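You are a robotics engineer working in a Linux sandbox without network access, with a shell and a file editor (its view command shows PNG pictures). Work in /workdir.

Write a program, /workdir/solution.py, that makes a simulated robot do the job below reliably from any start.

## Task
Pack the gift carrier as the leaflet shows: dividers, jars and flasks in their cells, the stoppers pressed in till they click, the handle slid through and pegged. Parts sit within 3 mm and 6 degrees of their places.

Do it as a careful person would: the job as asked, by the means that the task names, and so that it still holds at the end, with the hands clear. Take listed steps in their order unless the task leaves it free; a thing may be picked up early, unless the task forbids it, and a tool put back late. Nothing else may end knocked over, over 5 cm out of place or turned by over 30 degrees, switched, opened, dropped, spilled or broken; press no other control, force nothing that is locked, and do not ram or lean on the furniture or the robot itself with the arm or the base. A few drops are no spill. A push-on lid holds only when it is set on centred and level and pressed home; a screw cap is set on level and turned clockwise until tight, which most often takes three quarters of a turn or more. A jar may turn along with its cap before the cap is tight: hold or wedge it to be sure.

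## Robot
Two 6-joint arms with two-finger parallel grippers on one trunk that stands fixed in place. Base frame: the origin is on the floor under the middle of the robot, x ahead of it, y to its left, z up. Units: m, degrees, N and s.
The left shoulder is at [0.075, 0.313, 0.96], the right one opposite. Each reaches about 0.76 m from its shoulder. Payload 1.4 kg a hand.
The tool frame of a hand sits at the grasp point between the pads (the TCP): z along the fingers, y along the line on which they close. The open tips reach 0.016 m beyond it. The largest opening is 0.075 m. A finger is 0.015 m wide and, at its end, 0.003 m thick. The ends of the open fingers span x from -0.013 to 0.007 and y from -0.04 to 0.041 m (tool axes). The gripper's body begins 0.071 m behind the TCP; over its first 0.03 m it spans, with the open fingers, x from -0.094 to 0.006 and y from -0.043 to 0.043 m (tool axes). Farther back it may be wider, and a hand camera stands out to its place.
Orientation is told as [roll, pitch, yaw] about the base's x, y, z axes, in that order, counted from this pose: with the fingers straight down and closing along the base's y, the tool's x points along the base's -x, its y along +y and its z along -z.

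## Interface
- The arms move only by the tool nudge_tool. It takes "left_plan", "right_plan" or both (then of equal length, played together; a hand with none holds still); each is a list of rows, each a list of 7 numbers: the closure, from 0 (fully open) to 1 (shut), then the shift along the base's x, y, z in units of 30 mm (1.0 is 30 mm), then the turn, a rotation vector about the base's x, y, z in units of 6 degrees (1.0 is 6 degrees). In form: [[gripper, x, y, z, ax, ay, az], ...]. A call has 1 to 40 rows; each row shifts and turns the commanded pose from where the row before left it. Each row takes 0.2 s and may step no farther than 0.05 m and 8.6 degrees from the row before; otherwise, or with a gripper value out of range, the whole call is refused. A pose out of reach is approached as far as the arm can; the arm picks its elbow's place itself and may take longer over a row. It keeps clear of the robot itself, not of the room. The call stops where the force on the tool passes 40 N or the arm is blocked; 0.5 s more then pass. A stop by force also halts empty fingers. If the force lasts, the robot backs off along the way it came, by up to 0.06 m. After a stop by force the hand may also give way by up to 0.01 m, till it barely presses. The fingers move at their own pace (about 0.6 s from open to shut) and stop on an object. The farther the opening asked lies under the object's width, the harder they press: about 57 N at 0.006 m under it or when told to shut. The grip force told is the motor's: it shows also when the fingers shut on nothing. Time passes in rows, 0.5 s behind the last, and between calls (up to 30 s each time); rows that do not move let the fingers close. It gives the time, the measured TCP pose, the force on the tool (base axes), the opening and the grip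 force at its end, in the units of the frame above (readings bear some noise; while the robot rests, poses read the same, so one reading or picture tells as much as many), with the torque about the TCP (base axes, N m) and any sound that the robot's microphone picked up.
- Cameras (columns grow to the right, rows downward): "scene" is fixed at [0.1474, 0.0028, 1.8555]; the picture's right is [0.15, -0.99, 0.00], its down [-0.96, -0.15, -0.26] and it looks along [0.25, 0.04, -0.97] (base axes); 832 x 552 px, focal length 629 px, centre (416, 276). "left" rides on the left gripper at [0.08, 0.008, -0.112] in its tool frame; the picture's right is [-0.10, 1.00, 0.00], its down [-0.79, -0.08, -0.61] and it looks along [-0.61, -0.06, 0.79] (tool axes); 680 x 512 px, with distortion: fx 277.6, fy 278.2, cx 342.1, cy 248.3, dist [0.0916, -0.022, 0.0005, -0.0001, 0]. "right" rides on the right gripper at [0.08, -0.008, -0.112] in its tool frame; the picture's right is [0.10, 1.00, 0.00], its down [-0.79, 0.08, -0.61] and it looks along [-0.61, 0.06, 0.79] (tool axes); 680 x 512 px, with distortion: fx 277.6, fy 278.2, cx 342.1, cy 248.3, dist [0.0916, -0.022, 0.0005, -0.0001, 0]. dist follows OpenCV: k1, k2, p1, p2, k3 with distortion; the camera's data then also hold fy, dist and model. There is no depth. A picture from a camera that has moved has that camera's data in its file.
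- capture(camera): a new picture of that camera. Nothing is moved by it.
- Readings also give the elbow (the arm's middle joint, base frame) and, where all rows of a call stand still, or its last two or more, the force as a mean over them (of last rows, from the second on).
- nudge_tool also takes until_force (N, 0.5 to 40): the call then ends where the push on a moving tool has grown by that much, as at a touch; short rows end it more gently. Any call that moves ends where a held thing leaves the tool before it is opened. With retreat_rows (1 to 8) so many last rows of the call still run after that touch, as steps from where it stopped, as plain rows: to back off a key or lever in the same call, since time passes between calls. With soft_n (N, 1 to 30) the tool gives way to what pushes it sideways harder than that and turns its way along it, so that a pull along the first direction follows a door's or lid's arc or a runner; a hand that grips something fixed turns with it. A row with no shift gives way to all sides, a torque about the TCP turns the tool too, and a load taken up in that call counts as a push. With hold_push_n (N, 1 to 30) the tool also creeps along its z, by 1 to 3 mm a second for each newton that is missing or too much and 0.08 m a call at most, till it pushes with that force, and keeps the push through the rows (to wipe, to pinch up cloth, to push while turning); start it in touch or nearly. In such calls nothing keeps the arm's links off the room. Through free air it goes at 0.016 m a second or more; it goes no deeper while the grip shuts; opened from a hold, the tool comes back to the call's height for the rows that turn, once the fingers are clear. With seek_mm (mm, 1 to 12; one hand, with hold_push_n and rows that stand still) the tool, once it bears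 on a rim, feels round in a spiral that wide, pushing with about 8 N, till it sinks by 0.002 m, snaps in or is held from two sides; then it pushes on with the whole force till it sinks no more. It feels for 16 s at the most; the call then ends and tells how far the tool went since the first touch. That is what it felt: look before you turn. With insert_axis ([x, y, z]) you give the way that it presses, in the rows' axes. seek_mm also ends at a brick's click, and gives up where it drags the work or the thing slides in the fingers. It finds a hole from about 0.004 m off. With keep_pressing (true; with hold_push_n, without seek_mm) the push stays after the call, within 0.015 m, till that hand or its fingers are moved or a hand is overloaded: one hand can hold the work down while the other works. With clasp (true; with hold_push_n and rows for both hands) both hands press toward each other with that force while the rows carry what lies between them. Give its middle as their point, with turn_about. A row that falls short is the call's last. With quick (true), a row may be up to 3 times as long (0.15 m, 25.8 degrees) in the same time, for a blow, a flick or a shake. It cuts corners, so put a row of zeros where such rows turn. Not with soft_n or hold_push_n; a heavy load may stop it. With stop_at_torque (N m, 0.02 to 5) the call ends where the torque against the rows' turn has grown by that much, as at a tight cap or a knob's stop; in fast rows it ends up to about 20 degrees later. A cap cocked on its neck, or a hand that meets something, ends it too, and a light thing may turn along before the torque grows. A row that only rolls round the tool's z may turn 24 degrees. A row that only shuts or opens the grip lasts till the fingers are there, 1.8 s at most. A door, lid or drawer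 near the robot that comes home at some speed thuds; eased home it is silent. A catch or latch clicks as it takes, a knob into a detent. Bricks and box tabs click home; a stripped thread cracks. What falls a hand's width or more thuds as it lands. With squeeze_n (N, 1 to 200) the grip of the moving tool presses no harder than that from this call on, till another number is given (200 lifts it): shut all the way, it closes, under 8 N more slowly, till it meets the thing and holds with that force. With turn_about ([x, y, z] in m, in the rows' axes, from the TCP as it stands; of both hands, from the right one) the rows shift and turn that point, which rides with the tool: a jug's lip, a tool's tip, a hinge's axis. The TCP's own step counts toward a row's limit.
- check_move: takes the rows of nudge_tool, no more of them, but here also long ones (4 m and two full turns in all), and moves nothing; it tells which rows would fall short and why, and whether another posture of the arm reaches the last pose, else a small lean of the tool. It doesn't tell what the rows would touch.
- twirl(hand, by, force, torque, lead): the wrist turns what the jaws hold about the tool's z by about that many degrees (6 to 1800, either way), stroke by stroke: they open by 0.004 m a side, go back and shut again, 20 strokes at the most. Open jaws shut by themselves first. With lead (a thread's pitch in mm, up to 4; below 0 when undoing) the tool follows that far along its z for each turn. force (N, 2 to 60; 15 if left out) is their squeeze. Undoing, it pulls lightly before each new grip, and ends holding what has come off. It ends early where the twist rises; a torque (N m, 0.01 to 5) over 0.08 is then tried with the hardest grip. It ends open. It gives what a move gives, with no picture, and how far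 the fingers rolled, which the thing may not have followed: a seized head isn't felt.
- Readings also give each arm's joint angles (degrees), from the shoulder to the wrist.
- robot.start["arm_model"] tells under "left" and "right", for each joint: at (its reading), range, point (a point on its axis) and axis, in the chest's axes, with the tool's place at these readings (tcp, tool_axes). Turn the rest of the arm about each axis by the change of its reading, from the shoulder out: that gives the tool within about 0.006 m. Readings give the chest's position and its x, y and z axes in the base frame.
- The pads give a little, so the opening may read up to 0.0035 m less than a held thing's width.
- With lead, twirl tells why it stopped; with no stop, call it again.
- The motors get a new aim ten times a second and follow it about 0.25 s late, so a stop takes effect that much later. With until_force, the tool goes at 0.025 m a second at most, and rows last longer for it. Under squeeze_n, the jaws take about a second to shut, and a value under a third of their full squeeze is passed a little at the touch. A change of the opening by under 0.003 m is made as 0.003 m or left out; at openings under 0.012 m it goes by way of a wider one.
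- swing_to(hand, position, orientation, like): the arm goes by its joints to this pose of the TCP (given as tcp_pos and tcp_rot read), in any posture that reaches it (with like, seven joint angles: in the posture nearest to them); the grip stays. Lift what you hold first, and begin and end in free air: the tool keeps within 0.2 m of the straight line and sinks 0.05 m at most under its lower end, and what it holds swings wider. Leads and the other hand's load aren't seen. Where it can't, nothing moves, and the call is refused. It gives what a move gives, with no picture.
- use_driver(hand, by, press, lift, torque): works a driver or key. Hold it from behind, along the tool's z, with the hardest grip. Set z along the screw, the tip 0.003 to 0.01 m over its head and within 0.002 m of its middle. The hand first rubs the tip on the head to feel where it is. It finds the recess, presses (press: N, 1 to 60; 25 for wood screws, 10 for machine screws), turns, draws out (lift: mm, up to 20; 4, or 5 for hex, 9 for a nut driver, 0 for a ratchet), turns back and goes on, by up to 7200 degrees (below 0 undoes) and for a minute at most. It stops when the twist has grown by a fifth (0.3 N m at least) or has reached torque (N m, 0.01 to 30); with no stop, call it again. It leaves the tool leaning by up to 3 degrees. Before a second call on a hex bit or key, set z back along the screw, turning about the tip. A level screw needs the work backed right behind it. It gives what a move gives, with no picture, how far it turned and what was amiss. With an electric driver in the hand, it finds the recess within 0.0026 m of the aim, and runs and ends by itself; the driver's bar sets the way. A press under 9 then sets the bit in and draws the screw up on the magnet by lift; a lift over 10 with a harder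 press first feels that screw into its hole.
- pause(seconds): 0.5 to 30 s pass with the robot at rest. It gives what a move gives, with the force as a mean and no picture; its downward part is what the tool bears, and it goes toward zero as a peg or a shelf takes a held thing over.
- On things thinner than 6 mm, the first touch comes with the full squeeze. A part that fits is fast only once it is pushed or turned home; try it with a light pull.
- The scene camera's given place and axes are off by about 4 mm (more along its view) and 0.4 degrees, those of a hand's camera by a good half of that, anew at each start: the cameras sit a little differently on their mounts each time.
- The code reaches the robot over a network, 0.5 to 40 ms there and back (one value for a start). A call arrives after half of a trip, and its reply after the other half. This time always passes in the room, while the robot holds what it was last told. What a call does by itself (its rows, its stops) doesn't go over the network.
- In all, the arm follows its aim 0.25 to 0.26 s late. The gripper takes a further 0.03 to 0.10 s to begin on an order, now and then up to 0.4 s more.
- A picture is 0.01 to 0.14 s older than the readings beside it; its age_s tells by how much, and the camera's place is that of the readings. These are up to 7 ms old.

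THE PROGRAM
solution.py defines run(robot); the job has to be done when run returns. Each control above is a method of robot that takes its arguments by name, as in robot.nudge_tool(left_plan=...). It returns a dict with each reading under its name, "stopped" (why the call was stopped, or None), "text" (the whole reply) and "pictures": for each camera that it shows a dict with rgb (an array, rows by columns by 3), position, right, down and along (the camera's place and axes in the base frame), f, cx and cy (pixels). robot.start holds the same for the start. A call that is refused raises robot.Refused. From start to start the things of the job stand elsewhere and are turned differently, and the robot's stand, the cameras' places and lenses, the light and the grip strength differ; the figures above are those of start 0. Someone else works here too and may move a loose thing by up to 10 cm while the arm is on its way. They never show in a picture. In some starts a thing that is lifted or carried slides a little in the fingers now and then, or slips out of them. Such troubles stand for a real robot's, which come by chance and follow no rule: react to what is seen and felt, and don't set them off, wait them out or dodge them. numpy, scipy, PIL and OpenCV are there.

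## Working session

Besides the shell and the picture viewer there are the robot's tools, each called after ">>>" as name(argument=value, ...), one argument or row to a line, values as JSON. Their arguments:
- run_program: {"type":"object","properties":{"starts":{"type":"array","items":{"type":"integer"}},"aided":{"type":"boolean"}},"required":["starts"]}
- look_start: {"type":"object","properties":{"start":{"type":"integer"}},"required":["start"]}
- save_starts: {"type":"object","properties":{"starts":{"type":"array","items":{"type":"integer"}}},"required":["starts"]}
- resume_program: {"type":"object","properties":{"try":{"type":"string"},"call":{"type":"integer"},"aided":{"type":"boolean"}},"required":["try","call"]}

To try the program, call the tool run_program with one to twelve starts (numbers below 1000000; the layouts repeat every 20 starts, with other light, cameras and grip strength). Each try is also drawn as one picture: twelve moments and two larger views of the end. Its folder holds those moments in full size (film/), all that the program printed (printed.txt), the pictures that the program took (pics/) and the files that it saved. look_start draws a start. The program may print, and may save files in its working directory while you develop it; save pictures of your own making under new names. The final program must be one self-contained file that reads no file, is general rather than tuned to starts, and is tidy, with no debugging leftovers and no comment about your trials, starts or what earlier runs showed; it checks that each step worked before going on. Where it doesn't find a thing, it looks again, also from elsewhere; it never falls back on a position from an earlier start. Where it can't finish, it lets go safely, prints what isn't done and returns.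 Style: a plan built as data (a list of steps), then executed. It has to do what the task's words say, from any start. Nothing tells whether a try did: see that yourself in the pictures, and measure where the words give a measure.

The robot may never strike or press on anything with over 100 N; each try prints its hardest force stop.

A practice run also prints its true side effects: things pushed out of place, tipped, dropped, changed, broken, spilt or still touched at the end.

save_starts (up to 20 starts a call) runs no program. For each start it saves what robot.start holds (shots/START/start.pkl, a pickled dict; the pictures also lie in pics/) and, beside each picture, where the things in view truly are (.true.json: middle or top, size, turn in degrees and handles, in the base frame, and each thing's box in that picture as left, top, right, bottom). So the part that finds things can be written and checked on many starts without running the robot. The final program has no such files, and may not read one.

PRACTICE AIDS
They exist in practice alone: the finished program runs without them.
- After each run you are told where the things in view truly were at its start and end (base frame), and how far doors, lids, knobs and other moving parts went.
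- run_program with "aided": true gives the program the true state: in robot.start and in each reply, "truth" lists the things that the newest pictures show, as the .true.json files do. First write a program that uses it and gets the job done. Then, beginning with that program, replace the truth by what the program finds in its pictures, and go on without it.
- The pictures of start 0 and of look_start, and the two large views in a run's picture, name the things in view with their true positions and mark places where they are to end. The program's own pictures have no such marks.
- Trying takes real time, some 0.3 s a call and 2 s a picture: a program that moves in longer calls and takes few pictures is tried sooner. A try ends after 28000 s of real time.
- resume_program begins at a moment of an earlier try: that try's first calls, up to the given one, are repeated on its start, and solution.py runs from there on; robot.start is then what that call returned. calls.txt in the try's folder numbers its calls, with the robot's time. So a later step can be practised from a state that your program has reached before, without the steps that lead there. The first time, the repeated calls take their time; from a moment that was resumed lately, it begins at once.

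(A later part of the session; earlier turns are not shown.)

```bash
cd /workdir; cat src/h_arm.py src/i_rig.py
```

```text
# ---------------------------------------------------------------- moving an arm

ROOM = 20 * MM
FIRM, HARDEST = 16, 34
STRETCHED = 28 * DEG
JOINT_COST = np.array([0.45, 0.4, 0.3, 0.2, 0.17, 0.12])


def expect(stopped, what):
    if stopped:
        raise Trouble(f"{what}: {stopped}")


class Route:
    """The search for a free way to some joint angles. Near its ends it may be as tight as they are."""

    def __init__(self, arm, goal, opening):
        self.arm, self.opening, self.solids, self.care = arm, opening, arm.rig.obstacles(arm), 1
        self.load = carry(arm.grip, arm.held.kind.skin) if arm.held else ()
        self.ends = np.array([arm.q, goal])
        self.places, self.spare = arm.chain.place(self.ends), arm.clearance(self.ends, self.solids, opening, self.load) - 1 * MM

    def lean(self, q):
        """How far a vessel in the hand is from upright."""
        arm = self.arm
        return angle_between((arm.chain.place(q) @ arm.grip)[:, :3, 2], EZ) if arm.held and arm.held.kind.filled else 0 * q[:, 0]

    def free(self, q):
        apart = step_to(self.places[:, None], self.arm.chain.place(q))
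        need = np.min(self.spare[:, None] + self.care * (0.2 * norm(apart[..., :3]) + 0.015 * norm(apart[..., 3:])), axis=0)
        clear = self.arm.clearance(q, self.solids, self.opening, self.load) > np.minimum(need, self.care * ROOM)
        return clear & (self.lean(q) < self.lean(self.ends).max() + 18 * DEG / max(self.care, 0.45))

    def passable(self, starts, ends):
        """For pairs of joint angles: whether the straight way from one to the other is free."""
        starts, steps = np.broadcast_arrays(starts, ends - starts)
        lengths, clear, parts = norm(steps * JOINT_COST), np.ones(len(steps), bool), 1
        while (clear & (lengths > 0.008 * parts)).any():
            todo = clear & (lengths > 0.008 * parts)
            q = starts[todo] + steps[todo] * (np.arange(parts)[:, None, None] + 0.5) / parts
            clear[todo] = self.free(q.reshape(-1, 6)).reshape(parts, -1).all(axis=0)
            parts *= 2
        return clear

    def waypoints(self, count, spread):
        """Free joint angles, drawn from round about both ends and the way between them."""
        chain, draw, (start, goal) = self.arm.chain, self.arm.rig.draw, self.ends
        blend, size = np.clip(draw.uniform(-0.7, 1.7, (1000, 1)), 0, 1), draw.uniform(size=(1000, 1))
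        detours = size * draw.normal([-0.02, 0, 0.09, 0, 0, 0], [0.06, 0.06, 0.07, 0.1, 0.1, 0.3], (1000, 6))
        q = chain.solve(stepped(chain.place(start + blend * (goal - start)), detours))
        q = q + spread * size * draw.normal(size=q.shape) * (draw.uniform(size=size.shape) < 0.7)
        q = q[chain.slack(q) > 3 * DEG]
        return q[self.free(q)][:count]

    def find(self):
        start, goal = self.ends
        if self.arm.chain.slack(goal) < 0 or self.spare[1] < -8 * MM:
            raise NoWay(f"the {self.arm.side} arm cannot get there")
        if self.passable(start, goal[None])[0]:
            return self.ends
        for count, spread, self.care in ((50, 0, 1), (120, 0.2, 1), (150, 0.45, 0.7), (150, 0.8, 0.5), (200, 0.1, 0.3), (200, 0.5, 0.1)):
            q = self.waypoints(count, spread)
            first, last = (np.r_[end[None], q[self.passable(end, q)]] for end in self.ends)
            paths = np.stack(np.broadcast_arrays(start, first[:, None], last, goal), -2).reshape(-1, 4, 6)
            lengths = norm(np.diff(paths, axis=1) * JOINT_COST)
            order = np.argsort(np.sum(lengths + 0.03 * (lengths > 0), axis=1))
            order = np.r_[order[:60], order[60::len(order) // 500 + 1]]
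            for batch in np.array_split(order, len(order) // 30 + 1):
                for k in batch[self.passable(paths[batch, 1], paths[batch, 2])]:
                    return paths[k, np.r_[True, lengths[k] > 0]]
        raise NoWay(f"no free way for the {self.arm.side} arm")


class Arm:
    """An arm with its hand. `goal` is the true pose that it is sent to, and `lead` what its soft joints need on top."""

    def __init__(self, rig, side):
        self.rig, self.side = rig, side
        self.chain = Chain(rig.reply, side)
        self.body, self.hand = hand_solids(side), hand_balls(side)
        self.aim, self.lead = self.read, np.zeros(6)
        self.closure = 0.0
        self.held = self.grip = self.seat = None
        self.offsets = []
        self.refuge, self.failures = None, 0

    def reading(self, name):
        return self.rig.reply[f"{self.side}_{name}"]

    @property
    def read(self):
        return pose(Rotation.from_euler("xyz", self.reading("tcp_rot"), degrees=True).as_matrix() @ DOWN, self.reading("tcp_pos"))

    @property
    def q(self):
        return self.chain.true_angles(self.read)

    @property
    def T(self):
        return self.chain.place(self.q)

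    @property
    def goal(self):
        return self.chain.place(self.chain.true_angles(stepped(self.aim, -self.lead)))

    @property
    def opening(self):
        return self.reading("opening")

    def grasps(self, width):
        return self.opening > 1 * MM and abs(self.opening - width) < 4 * MM

    def links(self, q):
        """Both ends and the radius of the upper arm, the forearm and the two parts of the wrist."""
        _, points, axes = self.chain.frames(q)
        shoulder, elbow, bend, wrist = np.moveaxis(points[..., 1:5, :], -2, 0)
        across = axes[..., 4, :]
        ends = [(shoulder, elbow), (elbow, bend), (bend, wrist + 0.05 * across), (wrist, wrist + 0.07 * across)]
        return [(*np.moveaxis(carry(self.chain.stand, np.stack(pair, -2)), -2, 0), radius)
                for pair, radius in zip(ends, (0.05, 0.048, 0.042, 0.038))]

    def solids(self, q):
        return sum((rod(*link) for link in self.links(q)), (self.body + finger_solids(self.opening)).at(self.chain.place(q)))

    def pieces(self, T, opening):
        """The hand, its camera and the arm as convex sets of points, for what they cover in a picture."""
        hand = [carry(T, piece) for piece in finger_pieces(opening) + self.body.skins(0.02)]
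        return hand + [rod(*link).skins(0.04)[0] for link in self.links(self.chain.solve(T))]

    def balls(self, q, opening, load=()):
        """Middles and radii of balls that fill the arm at a stack of joint angles; `load` are points that ride with the tool."""
        middles, radii, spread = self.hand
        T, load = self.chain.place(q), np.reshape(load, (-1, 3))
        points, radii = [carry(T, middles + np.multiply.outer(opening, spread)), carry(T, load)], [radii, np.zeros(len(load))]
        for (a, b, radius), count in zip(self.links(q)[1:], (7, 3, 3)):
            points.append(np.linspace(a, b, count, axis=-2))
            radii.append(np.full(count, radius))
        return np.concatenate(points, -2), np.concatenate(radii)

    def clearance(self, q, solids, opening, load=()):
        return solids.gap(*self.balls(q, opening, load)).min(axis=-1)

    def send(self, aims, rest=0):
        """Commands a run of poses, as they are read, and tells why the call was stopped, if it was."""
        aims = np.array([self.aim, *aims] + [[self.aim, *aims][-1]] * rest)
        rows = np.c_[np.full(len(aims) - 1, self.closure), step_to(aims[:-1], aims[1:]) / np.repeat([30 * MM, 6 * DEG], 3)]
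        for first in range(0, len(rows), 40):
            self.rig.reply = self.rig.robot.nudge_tool(**{f"{self.side}_plan": rows[first:first + 40].tolist()})
            self.aim = aims[first:first + 41][-1]
            self.rig.snapped |= "snap" in self.rig.reply["text"]
            stopped = self.rig.reply["stopped"] or ("out of reach" if "out of reach" in self.rig.reply["text"] else None)
            if self.held:
                self.rig.table.put(self.held, self.T @ self.grip)
            if stopped:
                self.aim, self.lead = self.read, np.zeros(6)
                return stopped
        return None

    def paced(self, poses, pace):
        """Poses along a finely sampled path, one for each row, that start and end gently."""
        steps, bends = step_to(poses[:-1], poses[1:]), np.abs(np.diff(np.nan_to_num(self.chain.angles(poses)[:, 2])))
        along = np.r_[0, np.cumsum(np.max([norm(steps[:, :3]), 0.3 * norm(steps[:, 3:]), 0.25 * bends], axis=0) + 1e-9)]
        count = int(along[-1] / pace + 1.9)
        speeds = np.minimum(1, 0.4 * np.minimum(np.arange(count) + 1, count - np.arange(count)))
        while along[-1] / speeds.sum() * speeds.max() > pace:
            speeds = np.insert(speeds, len(speeds) // 2, min(1, speeds.max() + 0.2))
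        at = np.interp(np.cumsum(speeds) / speeds.sum() * along[-1], along, np.arange(len(along)))
        whole = np.minimum(at.astype(int), len(steps) - 1)
        return list(stepped(poses[whole], steps[whole] * (at - whole)[:, None]))

    def line(self, *targets, pace=12 * MM, rest=1):
        """Moves the tool in straight lines through true poses."""
        aims = []
        for a, b in zip((self.goal, *targets), targets):
            q = self.chain.solve(stepped(a, step_to(a, b) * np.linspace(0, 1, 12)[:, None]))
            if self.chain.slack(q).min() <= -2 * DEG:
                raise NoWay("the way leads out of reach")
            aims += self.paced(stepped(self.chain.as_read(q), self.lead), pace)
        return self.send(aims, rest)

    def steer(self, goal, point, way, gains, give):
        """Changes the lead by shares of what a point of the tool misses its goal by: along the way, aside and in turn."""
        T = self.T
        miss, spin = (carry(goal, point[None]) - carry(T, point[None]))[0], gains[2] * step_to(T, goal)[3:]
        aside = miss - way * (miss @ way)
        change = gains[0] * way * (miss @ way) + gains[1] * unit(aside) * max(norm(aside) - give, 0)
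        self.lead = self.lead + np.r_[change - np.cross(spin, T[:3, :3] @ point), spin]
        return miss @ way

    def creep(self, goals, point=np.zeros(3), give=0.0, turning=0.3):
        """Takes a point that rides with the tool along a row of poses, a call for each, making up for the joints' friction.

        Where the point is guided by what it touches, it may `give` sideways by so much.
        """
        for goal in goals:
            way = unit((carry(goal, point[None]) - carry(self.goal, point[None]))[0])
            expect(self.line(goal, pace=8 * MM, rest=0), f"the {self.side} arm was stopped")
            lag = self.steer(goal, point, way, (0.5, 0.65, turning), give)
            if self.reading("ft_force") @ way < -FIRM or lag > 6.5 * MM or norm(self.lead[:3]) > 18 * MM:
                raise Blocked(f"the {self.side} hand is held up")

    def press(self, goal, point, way):
        """Pushes harder and harder, keeping a point of the tool in line, till something snaps home; then eases off."""
        aims, lead = [], self.lead
        while not self.rig.snapped and self.reading("ft_force") @ way > -HARDEST and len(aims) < 20:
            aims.append(self.aim)
            self.lead = self.lead + np.r_[3 * MM * way, 0, 0, 0]
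            if self.line(goal, rest=0):
                aims, lead = [self.aim], np.zeros(6)
                break
            self.steer(goal, point, way, (0, 0.9, 0.3), 0)
        self.lead = lead
        self.send(aims[::-1], rest=1)

    def relax(self):
        """Stops pressing on whatever the hand touches."""
        self.lead = np.zeros(6)
        return self.line(self.T, rest=0)

    def open_to(self, opening):
        self.closure = float(np.clip(1 - opening / OPEN, 0, 1))
        return self.send([], rest=2)

    def travel(self, goal, opening=None, rest=2, tries=3):
        """Goes to true joint angles round all that is known to stand in the way, setting the opening meanwhile.

        A stretched arm sways, so it is given more time to come to rest.
        """
        path = Route(self, goal, max(self.opening, opening or 0)).find()
        if opening is not None:
            self.closure = 1 - opening / OPEN
        self.lead, self.refuge = np.zeros(6), None
        aims = []
        for a, b in zip(path, path[1:]):
            poses = stepped(self.chain.as_read(np.linspace(a, b, 40)), self.lead)
            aims += self.paced(poses if aims else np.r_[self.aim[None], poses[1:]], (28 if self.held else 40) * MM)
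        stopped = self.send(aims, rest + 4 * int(goal[2] < STRETCHED))
        if stopped == "out of reach" and tries > 1:
            return self.travel(goal, opening, rest, tries - 1)
        return expect(stopped, f"the {self.side} arm was stopped on its way")


# ---------------------------------------------------------------- the robot in its room

STATIONS = np.array([
    [37, -89, 77, 94, -6, 37], [35, -55, 44, 93, -35, -105], [62, -80, 93, 85, -36, -79], [37, -111, 125, 76, -54, -98],
    [-25, -118, 102, 92, 10, 60], [-43, -108, 114, 41, -4, -95], [-14, -97, 90, 85, -2, -26], [-10, -73, 68, 91, 9, -38],
    [-34, -57, 45, 86, 9, -101], [-39, -58, 48, 88, 2, 107], [-34, -77, 92, 77, 63, 98], [34, -72, 67, 75, -3, 104]]) * DEG
TRUNK = box((-400, 145), (-420, 420), (0, 925)) + box((-400, 120), (-120, 120), (0, 1100))
UNSEEN_ROOM = box((-400, 2000), (-2000, 2000), (0, 945)) + box((610, 2000), (-2000, 2000), (0, 1100))


class Rig:
    """The robot with what it knows of its surroundings."""

    def __init__(self, robot):
        self.robot, self.reply = robot, robot.start
        self.draw = np.random.default_rng(0)
        self.arms = {side: Arm(self, side) for side in SIDES}
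        self.table = None
        self.overhead = None
        self.surveyed, self.snapped, self.tried = False, False, collections.Counter()

    @property
    def holder(self):
        return next((arm for arm in self.arms.values() if arm.held), None)

    def other(self, arm):
        return next(each for each in self.arms.values() if each is not arm)

    def surroundings(self, *but):
        return TRUNK + (self.table.room + self.table.fittings + self.table.solids(*but) if self.table else UNSEEN_ROOM)

    def obstacles(self, arm):
        other = self.other(arm)
        return self.surroundings(arm.held) + other.solids(other.q)

    def station(self, arm, number=0):
        """Joint angles from which a hand's camera sees the table; the first of them is out of the way."""
        s = SIDES[arm.side]
        return STATIONS[number] * [s, 1, 1, 1, s, s]

    def look(self, name):
        view = View(name, self.robot.capture(camera=name)["pictures"][name],
                    {side: (arm.read, arm.opening) for side, arm in self.arms.items()})
        if name in self.arms:
            arm = self.arms[name]
            read = view.T @ inverse(arm.chain.given_mount)
            arm.offsets.append(step_to(read, arm.read))
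            view.hands[name] = stepped(read, np.median(arm.offsets, axis=0)), arm.opening
            view.T = arm.chain.camera(view.hands[name][0])
        elif self.overhead is not None:
            view.T = self.overhead
        self.mask(view)
        return view

    def mask(self, view):
        pieces = []
        for side, arm in self.arms.items():
            read, opening = view.hands[side]
            if side == view.name:
                pieces += arm.pieces(view.T @ inverse(arm.chain.mount), opening)[:-6]
            else:
                pieces += arm.pieces(arm.chain.place(arm.chain.true_angles(read)), opening)
        view.cover(pieces)

    def tour(self):
        """Pictures of the table from above and from the stations of each free arm; later tours vary the stations."""
        views, arms = [], [arm for arm in self.arms.values() if not arm.held]
        for arm in arms:
            self.park(arm)
        for arm in arms:
            for number in [*range(1, len(STATIONS)), 0]:
                variation = self.draw.uniform(-1, 1, 6) * [5, 1, 1, 4, 6, 8] * DEG * bool(self.table and number)
                with contextlib.suppress(NoWay):
                    arm.travel(self.station(arm, number) + variation, OPEN if number % 2 == 0 else 0.0)
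                    views.append(self.look(arm.side))
        return views + [self.look("scene")]

    def calibrate(self, views):
        """Works out the errors of the arms and cameras from the views of a tour, and with them the table."""
        chains = {side: arm.chain for side, arm in self.arms.items()}
        seats = {side: camera_seat(chain, [view for view in views if view.name == side]) for side, chain in chains.items()}
        for side, chain in chains.items():
            chain.errors = np.r_[ERROR_MEAN[:12], seats[side][0], np.zeros(6)]
        for view in views[:-1]:
            view.T = chains[view.name].camera(view.hands[view.name][0])
            self.mask(view)
        calibration = Calibration(chains, views, seats)
        calibration.adjust([30, 30, 20, 10, 10, 5, 5, 3, 2, 2, 1, 1, 0.7, 0.7, 0.5])
        green = tint_map(views, GREEN, AREA + BOARD * EZ)
        boards = [[shape, find_board(shape, side, views, green).T, BOARD] for shape, side in ((GLASS_BOARD, 1), (CARD_BOARD, -1))]
        calibration.adjust([4, 4, 3, 3, 2, 2, 1.5, 1.5, 1, 1, 1, 1], boards)
        for view in views:
            self.mask(view)
        self.overhead = views[-1].T
        self.table = Table(views, [T for _, T, _ in boards], calibration.points[calibration.sure])

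    def park(self, arm):
        if norm(arm.q - self.station(arm)) > 10 * DEG:
            arm.travel(self.station(arm), OPEN, rest=0)
```

```bash
cd /workdir; cat src/k_plan.py src/l_sight.py
```

```text
# ---------------------------------------------------------------- choosing grips

BACK_OFF = 45 * MM


class Stand:
    """A pose at which a thing is taken or left; it comes and goes along `way`.

    `choices` are the poses that will do for the hand, with the play of the open fingers on each side and a cost.
    A thing may be let go some millimetres `short` of its place, and a card may be taken `askew` by some degrees,
    for it gives in its rack. At the far end of its way it is turned by `swing` degrees.
    """

    def __init__(self, T, way, plays=(4.5,), short=(), askew=(), swing=0):
        self.T, self.way, self.swing = T, np.asarray(way, float), swing
        hinge = pose(p=47 * MM * EZ)
        poses = ([T] + [moved(T, unit(way) * each * MM) for each in short]
                 + [T @ hinge @ pose(turn(EX * each * DEG)) @ inverse(hinge) for each in askew])
        self.choices = [(each, play * MM, rank + 0.5 * tight) for rank, each in enumerate(poses) for tight, play in enumerate(plays)]

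    def lift(self, T, side):
        """The motion that takes a thing from one of the choices to the far end of its way."""
        return pose(turn(EZ * self.swing * SIDES[side] * DEG), self.T[:3, 3] + self.way) @ pose(p=-T[:3, 3])


class Hold:
    """A way to have the hand on a thing at a stand: the thing's pose, the fingers' play and what it costs."""

    def __init__(self, T, play, cost):
        self.T, self.play, self.cost = T, play, cost


def backed(tools, distance):
    return tools @ pose(p=-distance * EZ)


def comfort(arm, tools, widths, play, lift, around, own, daring):
    """What it costs an arm to have its hand at each of a stack of poses on a thing, which comes or goes by the motion `lift`.

    The hand has to be clear of the solids `around`, less `daring`, and of the thing's `own` while it is open.
    """
    far = lift @ tools
    stages = [(tools, 0, around), (tools, play, around + own), (backed(tools, BACK_OFF / 2), play, around + own),
              (backed(tools, BACK_OFF), play, around + own), (far, 0, around)]
    way = (far - tools)[:, :3, 3]
    stages += [(moved(tools, way * share), 0, around) for share in np.linspace(0, 1, int(norm(way).min() / 0.025) + 2)[1:-1]]
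    angles = np.array([arm.chain.solve(stage[0]) for stage in stages])
    slack = arm.chain.slack(angles).min(axis=0)
    off_axis = norm(arm.chain.frames(angles[0])[1][:, 4, :2] - arm.chain.base[:2])
    live = np.flatnonzero((slack > 2 * DEG) & (off_axis > 0.11))
    room, cost = np.full(len(tools), np.inf), np.full(len(tools), np.inf)
    for q, (_, spare, solids) in zip(angles, stages):
        if len(live):
            balls = arm.balls(q[live], np.minimum(widths[live] + 2 * spare, OPEN))
            room[live] = np.minimum(room[live], solids.gap(*balls, most=10 * MM).min(axis=-1))
            live = live[room[live] > -daring]
    cost[live] = (3 * np.exp(-room[live] / (2 * MM)) + 2 * np.exp(-slack[live] / (6 * DEG))
                  + 0.8 * angle_between(tools[live, :3, 2], -EZ) ** 2 + 0.3 * (angles[0, live, 4:] ** 2) @ [1, 0.3])
    return cost


def holds(rig, arm, thing, stand, grips, widths, daring=0.0):
    """For each grip: the best way for an arm to have it on a thing at a stand."""
    kind, around = thing.kind, rig.surroundings(thing)
    best = [Hold(stand.T, 0, np.inf)] * len(grips)
    for T, play, price in stand.choices:
        tools = T @ kind.twins @ grips[:, None]
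        costs = np.full(tools.shape[:2], np.inf)
        worth_it = (tools[..., 2, 2] < 0) & np.array([[hold.cost > price + 1.5] for hold in best])
        if worth_it.any():
            costs[worth_it] = price + comfort(arm, tools[worth_it], widths[np.nonzero(worth_it)[0]], play,
                                              stand.lift(T, arm.side), around, kind.shape.solids.at(T), daring)
        best = [Hold(T @ kind.twins[row.argmin()], play, row.min()) if row.min() < hold.cost else hold for hold, row in zip(best, costs)]
    return best


def free_spots(rig, thing, count):
    """Places on the table or a board, well apart, with room for a thing and a hand, and the room of each."""
    table, size = rig.table, thing.kind.radius
    solids = table.solids(thing) + table.fittings
    level = cv2.morphologyEx(np.uint8(table.ground < BOARD), cv2.MORPH_GRADIENT, np.ones((3, 3))) == 0
    room, headroom = (
        cv2.distanceTransform(np.uint8(mask & (solids.gap(AREA + (table.ground + height)[..., None] * EZ, most=6 * MM) > 3 * MM)),
                              cv2.DIST_L2, 5) * CELL for mask, height in ((table.open & level, 6 * MM), (table.open, 36 * MM)))
    reach = np.array([np.abs(norm(AREA[..., :2] - arm.chain.base[:2]) - 0.37) for arm in rig.arms.values()])
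    worth = np.where(room > min(size, 30 * MM) + 6 * MM, np.minimum(room, size + 15 * MM) + 0.7 * np.minimum(headroom, 0.11), -9)
    for number in range(count):
        cell = np.unravel_index(np.argmax(worth - 0.3 * [*reach, *[reach.max(axis=0)] * 2][number % 4]), worth.shape)
        if worth[cell] > 0:
            yield AREA[cell] + table.ground[cell] * EZ, room[cell]
        worth[norm(AREA - AREA[cell]) < size + 40 * MM] = -9


def stopovers(rig, thing):
    """Stands at which a thing can be put down to be taken anew, each with a cost."""
    kind = thing.kind
    table, solids = rig.table, rig.table.solids(thing) + rig.table.fittings
    for place, room in free_spots(rig, thing, 8):
        for rest in kind.stopovers:
            upright = kind.round and rest[2, 2] > 0.9
            for yaw in [0] if upright else np.arange(0, 360 if kind.round else 180, 30) * DEG:
                T = pose(turn(yaw * EZ), place) @ moved(rest, -carry(rest, kind.middle[None])[0] * [1, 1, 0])
                under = cell_of(carry(T, kind.core))
                if (table.open[under] & (table.ground[under] == place[2])).all() and solids.gap(carry(T, kind.skin) + 5 * MM * EZ).min() > 4 * MM:
                    yield Stand(T, 35 * MM * EZ), 2 + 4 * (kind.filled and not upright) + 2 * np.exp(-room / (40 * MM))


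def first_leg(rig, thing, way_out, goal):
    """The arm, the grip, the hold and the next stand on the cheapest way to bring a thing to its goal."""
    kind, arms = thing.kind, list(rig.arms.values())
    askew = np.array([5, 10, 15]) * np.sign(thing.T[0, 1]) if kind.tint is CARD and thing.T[2, 2] > 0.9 and not thing.step else ()
    here = Stand(thing.T, way_out, (7.5, 3.5), askew=askew)
    for daring in (0, 3 * MM):
        stands, tolls, found = [here, goal], [0, 0], []
        for more in ([], stopovers(rig, thing))[:1 if thing.step or kind.tint is CARD or kind.shape is CARRIER else 2]:
            for stand, toll in more:
                stands.append(stand)
                tolls.append(toll)
            found += [[holds(rig, arm, thing, stand, kind.grips, kind.widths, daring) for arm in arms] for stand in stands[len(found):]]
            costs = np.array([[[hold.cost for hold in row] for row in rows] for rows in found])
            costs[0] += thing.handicap
            legs = np.array([(costs + cost + kind.costs).min(axis=(1, 2)) + toll + 0.1 for cost, toll in zip(costs, tolls)])
            total, before = dijkstra(legs, indices=1, return_predecessors=True)
            if total[0] < 8 or not np.isfinite(costs[0]).any():
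                break
        if before[0] >= 0:
            arm, grip = np.unravel_index((costs[0] + costs[before[0]] + kind.costs).argmin(), costs.shape[1:])
            return arms[arm], grip, found[0][arm][grip], stands[before[0]]
    raise NoWay(f"no way to handle the {kind.name}")


def vantage(rig, arm, points, across, solids, screens):
    """Joint angles from which a hand's camera sees the points well, looking along the axis `across` if it can."""
    count, draw, centre = 20000, rig.draw, points.mean(axis=0)
    bearing, rise, roll, pitch = draw.uniform([-180, 8, -180, -28], [180, 70, 180, 4], (count, 4)).T[..., None] * DEG
    distance = draw.uniform(0.16, 0.42, (count, 1))
    along_ray = turn(bearing * EZ) @ turn((np.pi / 2 + rise) * EY) @ turn(roll * EZ)
    cameras = pose(along_ray @ turn(pitch * EX), centre - distance * along_ray[..., 2])
    q = arm.chain.solve(cameras @ inverse(arm.chain.mount))
    worth = (0.25 + np.abs(along_ray[..., 2] @ across) ** 2) / distance[:, 0] - 0.5 * norm(np.nan_to_num(q - arm.q) * JOINT_COST)
    live = np.flatnonzero((arm.chain.slack(q) > 7 * DEG) & (np.abs(q[:, 4]) < 65 * DEG)
                          & (norm(arm.chain.frames(q)[1][:, 4, :2] - arm.chain.base[:2]) > 0.12))
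    batches = np.array_split(live[np.argsort(-worth[live])], len(live) // 300 + 1)
    live = list(itertools.islice((k for batch in batches for k in batch[arm.clearance(q[batch], solids, OPEN) > 1.4 * ROOM]), 80))
    if not len(live):
        raise NoWay(f"the {arm.side} camera cannot get a view")
    return q[max(live, key=lambda k: worth[k] * (1 - screens.hides(points, cameras[k, :3, 3]).mean()) ** 2)]


def side_view(rig, arm, thing, tool):
    """Joint angles not far from a pose of the tool, from which the camera sees a thing from one side, past the shut fingers."""
    shifts = rig.draw.uniform([-60, -60, -50], [30, 60, -5], (120, 3)) * MM
    tools, points, screens = tool @ pose(p=shifts), carry(thing.T, thing.kind.probes), rig.table.screens(thing)
    q, fingers = arm.chain.solve(tools), finger_solids(0)
    live = np.flatnonzero((arm.chain.slack(q) > 4 * DEG) & (arm.clearance(q, rig.obstacles(arm), OPEN) > 0.7 * ROOM))

    def worth(k):
        hidden = (screens + fingers.at(tools[k])).hides(points, (tools[k] @ arm.chain.mount)[:3, 3])
        return (1 - hidden.mean()) * (0.04 + abs(shifts[k, 1] + 8 * MM * SIDES[arm.side])) / (0.2 + norm(shifts[k]))

    if not len(live):
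        raise NoWay(f"there is no room beside the {thing.kind.name}")
    return q[max(live, key=worth)]


def berth_for_carrier(rig, carrier):
    """The pose, square and near the robot, to which the carrier can be slid, or its own if that is as good."""
    table = rig.table
    around = table.solids(carrier) + table.fittings
    outline = carrier.kind.skin[(carrier.kind.skin[:, 2] < 30 * MM) & (np.abs(carrier.kind.skin[:, :2]) > [0.1, 0.07]).any(axis=1)]
    x, y, yaw = np.meshgrid(np.arange(0.30, 0.5, 0.01), carrier.T[1, 3] + np.arange(-0.06, 0.061, 0.006), np.arange(-105, -74, 5) * DEG)
    poses = np.r_[carrier.T[None], pose(turn(yaw.reshape(-1, 1) * EZ), np.c_[x.ravel(), y.ravel(), np.full(x.size, TABLE)])]
    poses = poses[(poses[:, 0, 3] > table.edge + 0.088) | (np.arange(len(poses)) == 0)]
    gaps = around.gap(carry(poses, outline[::3])).min(axis=1)
    cost = (((poses[:, 0, 3] - 0.36) / 0.04) ** 2 + (poses[:, 1, 3] / 0.15) ** 2 + ((heading(poses[:, :3, 0]) / DEG + 90) / 8) ** 2
            + 6 * np.exp(-gaps / (8 * MM)))
    cost[0] -= 1.5
    for k in np.argsort(cost):
        passed = stepped(carrier.T, step_to(carrier.T, poses[k]) * np.linspace(0, 1, 12)[:, None])
        if k == 0 or around.gap(carry(passed, outline)).min() > min(6 * MM, gaps[0] - 2 * MM):
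            return poses[k] if k else None


# ---------------------------------------------------------------- keeping track of things

def best_fit(rig, thing, views, ways, wider, starts=()):
    """The match of a thing within `ways` of its known pose, or within `wider` ones or near other `starts` if that is clearly better."""
    shape, screens = thing.shape, rig.table.screens(thing)
    near = fit(shape, thing.T, views, ways, screens, (8, 4, 2))
    far = max([fit(shape, thing.T, views, wider, screens, (24, 12, 6, 3, 2), 1500)]
              + [fit(shape, T, views, wider / 3, screens, (8, 4, 2)) for T in starts],
              key=lambda match: match.score * (match.count > 0.6 * near.count))
    match = far if far.score > near.score + 0.05 else near
    if match.score < thing.kind.sure - 0.17:
        raise Lost(f"the {thing.kind.name} is not where it was")
    return match


def locate(rig, thing, views, shift=1.5, lift=0.7, tilt=None):
    """Updates the pose of a thing at rest, and gives the score. A loose card may lean, and a lying stopper may have tipped."""
    kind, T, starts = thing.kind, thing.T, ()
    spin = 50 / (kind.radius / MM)
    ways = leeway(kind, T, shift, lift, spin / 2 if tilt is None else tilt, spin)
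    if kind.tint is CARD and tilt is None:
        ways = np.c_[ways, np.r_[0, 0, 0, 3 * DEG * T[:3, 0]]]
    if kind.shape is STOPPER and abs(T[2, 2]) < 0.8:
        place = np.r_[thing.middle[:2], rig.table.ground[cell_of(thing.middle)]]
        starts = [moved(kind.put_at(rest, place, heading(T[:3, 2])), step * MM * unit(T[:3, 2] * [1, 1, 0]))
                  for rest in kind.rests if abs(rest[2, 2]) < 0.8 for step in range(-15, 16, 5)]
    match = best_fit(rig, thing, views, ways, 3 * ways, starts)
    rig.table.put(thing, match.T)
    return match.score


def look_aside(rig, arm, thing, tool):
    """The views, one or none, that can be had of a thing from beside a pose of the tool."""
    with contextlib.suppress(NoWay):
        arm.travel(side_view(rig, arm, thing, tool), 0.0)
        return [rig.look(arm.side)]
    return []


def anchor(rig, views):
    """Updates the carrier's pose, and makes each view agree with it."""
    carrier = rig.table.carrier
    locate(rig, carrier, views, lift=0.1, tilt=0.02)
    for view in views:
        ways = freedom(1.2, 0.3)
        ways[:3] += np.cross(view.T[:3, 3] - carrier.T[:3, 3], ways[3:].T).T
        match = fit(CARRIER, carrier.T, [view], ways, rig.table.screens(carrier), (5, 3, 2))
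        view.T = carrier.T @ inverse(match.T) @ view.T


def gauge(rig, arm, views):
    """Updates how the held thing lies in the hand, from the hand's own view and any others. It may have slid down."""
    thing, tool = arm.held, views[0].T @ inverse(arm.chain.mount)
    rig.table.put(thing, tool @ arm.seat)
    ways = freedom((1.5, 0.7, 1.5), (1, 2, 1), tool[:3, :3])
    if thing.kind.round:
        ways[3:] -= np.outer(thing.T[:3, 2], thing.T[:3, 2] @ ways[3:])
    ways[:3] += np.cross(carry(tool, 8 * MM * EZ[None])[0] - thing.T[:3, 3], ways[3:].T).T
    usual = ways * ([1, 1, 1, 0.25, 0.15, 0.25] if thing.kind.filled else 1)
    down = unit(np.cross(tool[:3, 1], np.cross(tool[:3, 1], EZ)))
    rig.table.put(thing, best_fit(rig, thing, views, usual, 3 * ways, [moved(thing.T, slid * MM * down) for slid in (0, 4, 8, 12)]).T)
    arm.seat, arm.grip = inverse(tool) @ thing.T, inverse(arm.T) @ thing.T
```

```bash
cd /workdir; cat src/m_skill.py
```

```text
# ---------------------------------------------------------------- handling things

LEAD_IN = 24 * MM


def strides(start, end, longest):
    """Distances from start down to end, in strides that grow shorter towards the end."""
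    marks, stride = [end], 4 * MM
    while marks[-1] + 1.3 * stride < start:
        marks.append(marks[-1] + stride)
        stride = min(stride + (len(marks) > 3) * 3 * MM, longest)
    return marks[::-1]


def pick(rig, arm, thing, grip, hold):
    """Looks at a thing from close by and takes hold of it."""
    kind, width = thing.kind, thing.kind.widths[grip]
    rig.park(rig.other(arm))
    on_thing = inverse(thing.T) @ hold.T @ kind.grips[grip]
    before, near = thing.T, backed(thing.T @ on_thing, BACK_OFF)
    views = look_aside(rig, arm, thing, near)
    arm.travel(arm.chain.solve(near), min(width + 2 * hold.play, OPEN))
    locate(rig, thing, views + [rig.look(arm.side)])
    if norm(step_to(before @ on_thing, thing.T @ on_thing) / np.repeat([20 * MM, 15 * DEG], 3)) > 1:
        raise NoWay(f"the {kind.name} lies otherwise than it did")
    arm.refuge = arm.T
    arm.creep([backed(thing.T @ on_thing, distance * MM) for distance in (34, 25, 17, 10, 4, 0)])
    arm.open_to(0)
    if not arm.grasps(width):
        arm.open_to(min(width + 2 * hold.play, OPEN))
        raise Lost(f"the fingers missed the {kind.name}")
    thing.T = thing.T @ on_thing @ inverse(kind.grips[grip])
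    arm.held, arm.failures = thing, 0
    arm.grip = arm.seat = inverse(kind.grips[grip])
    thing.step = thing.host = None


def take(rig, thing, way_out, goal):
    """Takes hold of a thing for the first leg of its way to a goal; gives the arm and where that leg ends."""
    arm, grip, hold, stand = first_leg(rig, thing, way_out, goal)
    alike = norm(step_to(thing.kind.grips, thing.kind.grips[grip]) / np.repeat([20 * MM, 30 * DEG], 3))
    try:
        pick(rig, arm, thing, grip, hold)
    except Trouble:
        thing.handicap[list(SIDES).index(arm.side)] += 2 * np.exp(-alike ** 2)
        raise
    return arm, stand


def let_go(arm, play):
    arm.held = arm.refuge = None
    arm.open_to(min(arm.opening + 2 * play + 1 * MM, OPEN))
    arm.line(backed(arm.goal, BACK_OFF), rest=2)


def best_hold(rig, arm, stand):
    for daring in (0, 3 * MM):
        hold = holds(rig, arm, arm.held, stand, inverse(arm.grip)[None], np.array([arm.opening]), daring)[0]
        if np.isfinite(hold.cost):
            break
    return hold


def hover(rig, arm, stand):
    hold = best_hold(rig, arm, stand)
    if not np.isfinite(hold.cost):
        raise NoWay(f"the {arm.held.kind.name} cannot be set down as it lies in the hand")
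    arm.travel(arm.chain.solve(stand.lift(hold.T, arm.side) @ hold.T @ inverse(arm.grip)))
    arm.refuge = arm.T
    return hold


def put_down(rig, arm, stand):
    thing = arm.held
    hold = hover(rig, arm, stand)
    with contextlib.suppress(Lost):
        gauge(rig, arm, [rig.look(arm.side)])
    tool, middle = hold.T @ inverse(arm.grip), carry(arm.grip, thing.kind.middle[None])[0]
    try:
        arm.creep([moved(tool, height * MM * EZ) for height in (24, 15, 8, 3)], middle)
        arm.creep([moved(tool, -1 * MM * EZ)], middle, 1 * MM, 0)
    except Blocked:
        arm.relax()
    let_go(arm, hold.play)
    rig.table.put(thing, hold.T)
    locate(rig, thing, [rig.look(arm.side), *look_aside(rig, arm, thing, arm.T)])


def set_aside(rig, arm):
    """Puts the held thing down wherever that is easiest."""
    rig.park(rig.other(arm))
    stands = [(toll + best_hold(rig, arm, stand).cost, stand) for stand, toll in stopovers(rig, arm.held)]
    if not stands:
        raise NoWay(f"there is no room for the {arm.held.kind.name}")
    put_down(rig, arm, min(stands, key=lambda each: each[0])[1])


def fetch(rig, thing, way_out, goal):
    """Takes a thing in a grip in which it can be brought to its goal, putting it down on the way if need be."""
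    for _ in range(4):
        arm, stand = take(rig, thing, way_out, goal)
        lifted = moved(arm.goal, way_out)
        expect(arm.relax() or arm.line(lifted), f"lifting the {thing.kind.name}")
        if stand is goal:
            return arm
        put_down(rig, arm, stand)
    raise NoWay(f"no good grip on the {thing.kind.name}")


def watch(rig, arm, focus, ahead):
    """Has the other hand's camera look at some points, from beyond the poses `ahead` of the busy arm."""
    watcher = rig.other(arm)
    busy = sum((arm.solids(q) for q in arm.chain.solve(ahead) if np.isfinite(q).all()), arm.solids(arm.q))
    screens = rig.table.screens(arm.held) + arm.solids(arm.chain.solve(ahead[0]))
    watcher.travel(vantage(rig, watcher, focus, ahead[0][:3, 1], rig.surroundings() + busy, screens), OPEN)


def both_views(rig, arm):
    views = [rig.look(arm.side), rig.look(rig.other(arm).side)]
    anchor(rig, views)
    return views


class Insertion:
    """Brings a held thing from the far end of a stand's way to its seat; distances are counted back from there."""

    def __init__(self, rig, arm, step, stand):
        self.rig, self.arm, self.step, self.thing = rig, arm, step, arm.held
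        self.hold, self.swing = hover(rig, arm, stand), stand.swing
        kind, R = step.kind, stand.T[:3, :3].T @ self.hold.T[:3, :3]
        self.twin, self.out = pose(R, kind.middle - R @ kind.middle), rig.table.carrier.T[:3, :3] @ unit(step.way)
        self.short, self.at = (self.hold.T @ inverse(self.twin) - stand.T)[:3, 3] @ self.out, norm(stand.way)
        depth = kind.skin @ self.hold.T[:3, :3].T @ self.out
        self.front, self.tip = kind.skin[depth < depth.min() + 25 * MM], kind.skin[depth < depth.min() + 1 * MM].mean(axis=0)

    def place(self, distance):
        return moved(self.step.place(self.rig.table) @ self.twin, self.out * distance)

    def tool(self, distance):
        return self.place(distance) @ inverse(self.arm.grip)

    @property
    def point(self):
        """The thing's tip in the tool's frame."""
        return carry(self.arm.grip, self.tip[None])[0]

    def offset(self):
        """How far the thing's tip is from its seat along the way, and how far it is off the way."""
        miss = (carry(self.thing.T, self.tip[None]) - carry(self.place(0), self.tip[None]))[0]
        return miss @ self.out, norm(np.cross(miss, self.out))

    def advance(self, end, give=0.0):
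        """Steers by the thing's tip; a bar is steered by where it passes the first window, and turned about that."""
        for distance in strides(self.at, end, 14 * MM):
            inside = self.step.narrows[0] - distance
            if self.thing.shape is HANDLE and inside > 0:
                self.arm.creep([self.tool(distance)], self.point + inside * self.out @ self.tool(0)[:3, :3], 0.5 * MM, 0.5)
            else:
                self.arm.creep([self.tool(distance)], self.point, give, 0 if give else 0.3)
        self.at = end

    def watch(self):
        ahead = np.array([self.tool(self.at), self.tool((self.at + self.short) / 2), self.tool(self.short),
                          backed(self.tool(self.short), BACK_OFF)])
        watch(self.rig, self.arm, carry(self.place(self.at - 10 * MM), self.front), ahead)

    def see_host(self, views):
        if self.step.on:
            locate(self.rig, self.step.host(self.rig.table), views, 1.5 if self.thing.clicked else 0.7, 0.3, 0.2)

    def check(self):
        views = both_views(self.rig, self.arm)
        self.see_host(views)
        gauge(self.rig, self.arm, views)

    def swing_in(self):
        hinge = pose(p=self.place(self.at)[:3, 3])
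        turns = [hinge @ pose(turn(EZ * angle * DEG * SIDES[self.arm.side])) @ inverse(hinge) for angle in (23, 16, 11, 7, 3, 0)]
        self.arm.creep([each @ self.tool(self.at) for each in turns], self.point)
        self.check()

    def pass_through(self, narrow):
        """Stops just before a narrow place, and goes on if the tip is in line with it; else it draws back and tries anew."""
        for _ in range(6):
            try:
                self.advance(max(narrow + 3 * MM, -0.7 * MM))
                if self.offset()[1] < self.step.within:
                    return self.advance(max(narrow - 7 * MM, self.short - 1 * MM), 1 * MM)
            except Blocked:
                self.arm.relax()
            self.at = narrow + LEAD_IN
            expect(self.arm.line(self.tool(self.at), rest=2), f"drawing back the {self.step.kind.name}")
            self.check()
        raise Blocked(f"the {self.step.kind.name} does not go in")

    def lower(self):
        """Sets the thing down; a vessel is raised and set down anew till it lands in the middle of its cell."""
        for left in range(6, 0, -1):
            along, aside = self.offset()
            if abs(along - self.short) > 1.3 * MM:
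                self.advance(self.short - 0.7 * MM, 1 * MM)
            elif self.thing.kind.filled and aside > 0.9 * MM and left > 1:
                self.arm.line(self.tool(9 * MM), rest=0)
                self.arm.creep([self.tool(height * MM) for height in (5.5, 2.5, -0.5)], self.point)

    def lodge(self):
        self.advance(1.5 * MM, 1 * MM)

    def release(self):
        let_go(self.arm, self.hold.play)
        self.rig.table.put(self.thing, self.place(0))

    def press(self):
        """Pushes with the shut fingertips on the thing's top, so that what it sits in can rock but is not dragged."""
        rig, arm, tool = self.rig, self.arm, self.tool(0)
        edge = np.array([0.5 - np.clip(60 * tool[2, 0], -5.5, 5.5), 0, 15.5]) * MM
        point = carry(arm.grip @ inverse(arm.seat), edge[None])[0]
        home = moved(tool, (carry(self.place(0), 2 * self.thing.kind.middle[None]) - carry(tool, point[None]))[0])
        arm.refuge = arm.T
        arm.open_to(0)
        arm.line(moved(home, 27 * MM * self.out))
        with contextlib.suppress(Blocked):
            arm.creep([moved(home, height * MM * self.out) for height in (20, 14, 9, 5)], point)
        arm.press(moved(home, 1 * MM * self.out), point, -self.out)
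        self.thing.clicked = rig.snapped
        arm.line(moved(home, 20 * MM * self.out), arm.refuge, rest=2)

    def inspect(self):
        rig, thing = self.rig, self.thing
        if thing.clicked:
            self.step.claim(rig.table, thing)
        views = both_views(rig, self.arm)
        self.see_host(views)
        if not thing.clicked:
            locate(rig, thing, views, 1.5, 3, 1)
            self.step.claim(rig.table, thing)

    def centre(self):
        self.advance(0, 1 * MM)
        self.check()
        for _ in range(6):
            if abs(self.offset()[0]) > 0.8 * MM:
                self.arm.lead = self.arm.lead - np.r_[0.7 * self.offset()[0] * self.out, 0, 0, 0]
                self.arm.line(self.tool(0), rest=0)

    def perform(self):
        rig, step = self.rig, self.step
        rig.snapped = False
        self.watch()
        self.check()
        if self.swing:
            self.swing_in()
        for narrow in [narrow for narrow in step.narrows if narrow + LEAD_IN < self.at + 1 * MM]:
            if self.at > narrow + LEAD_IN + 1 * MM:
                self.advance(narrow + LEAD_IN, 1 * MM)
                if step.kind.shape is HANDLE:
                    self.watch()
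                self.check()
            self.pass_through(narrow)
        for action in step.ending:
            action(self)
        self.inspect()
        rig.park(rig.other(self.arm))
```

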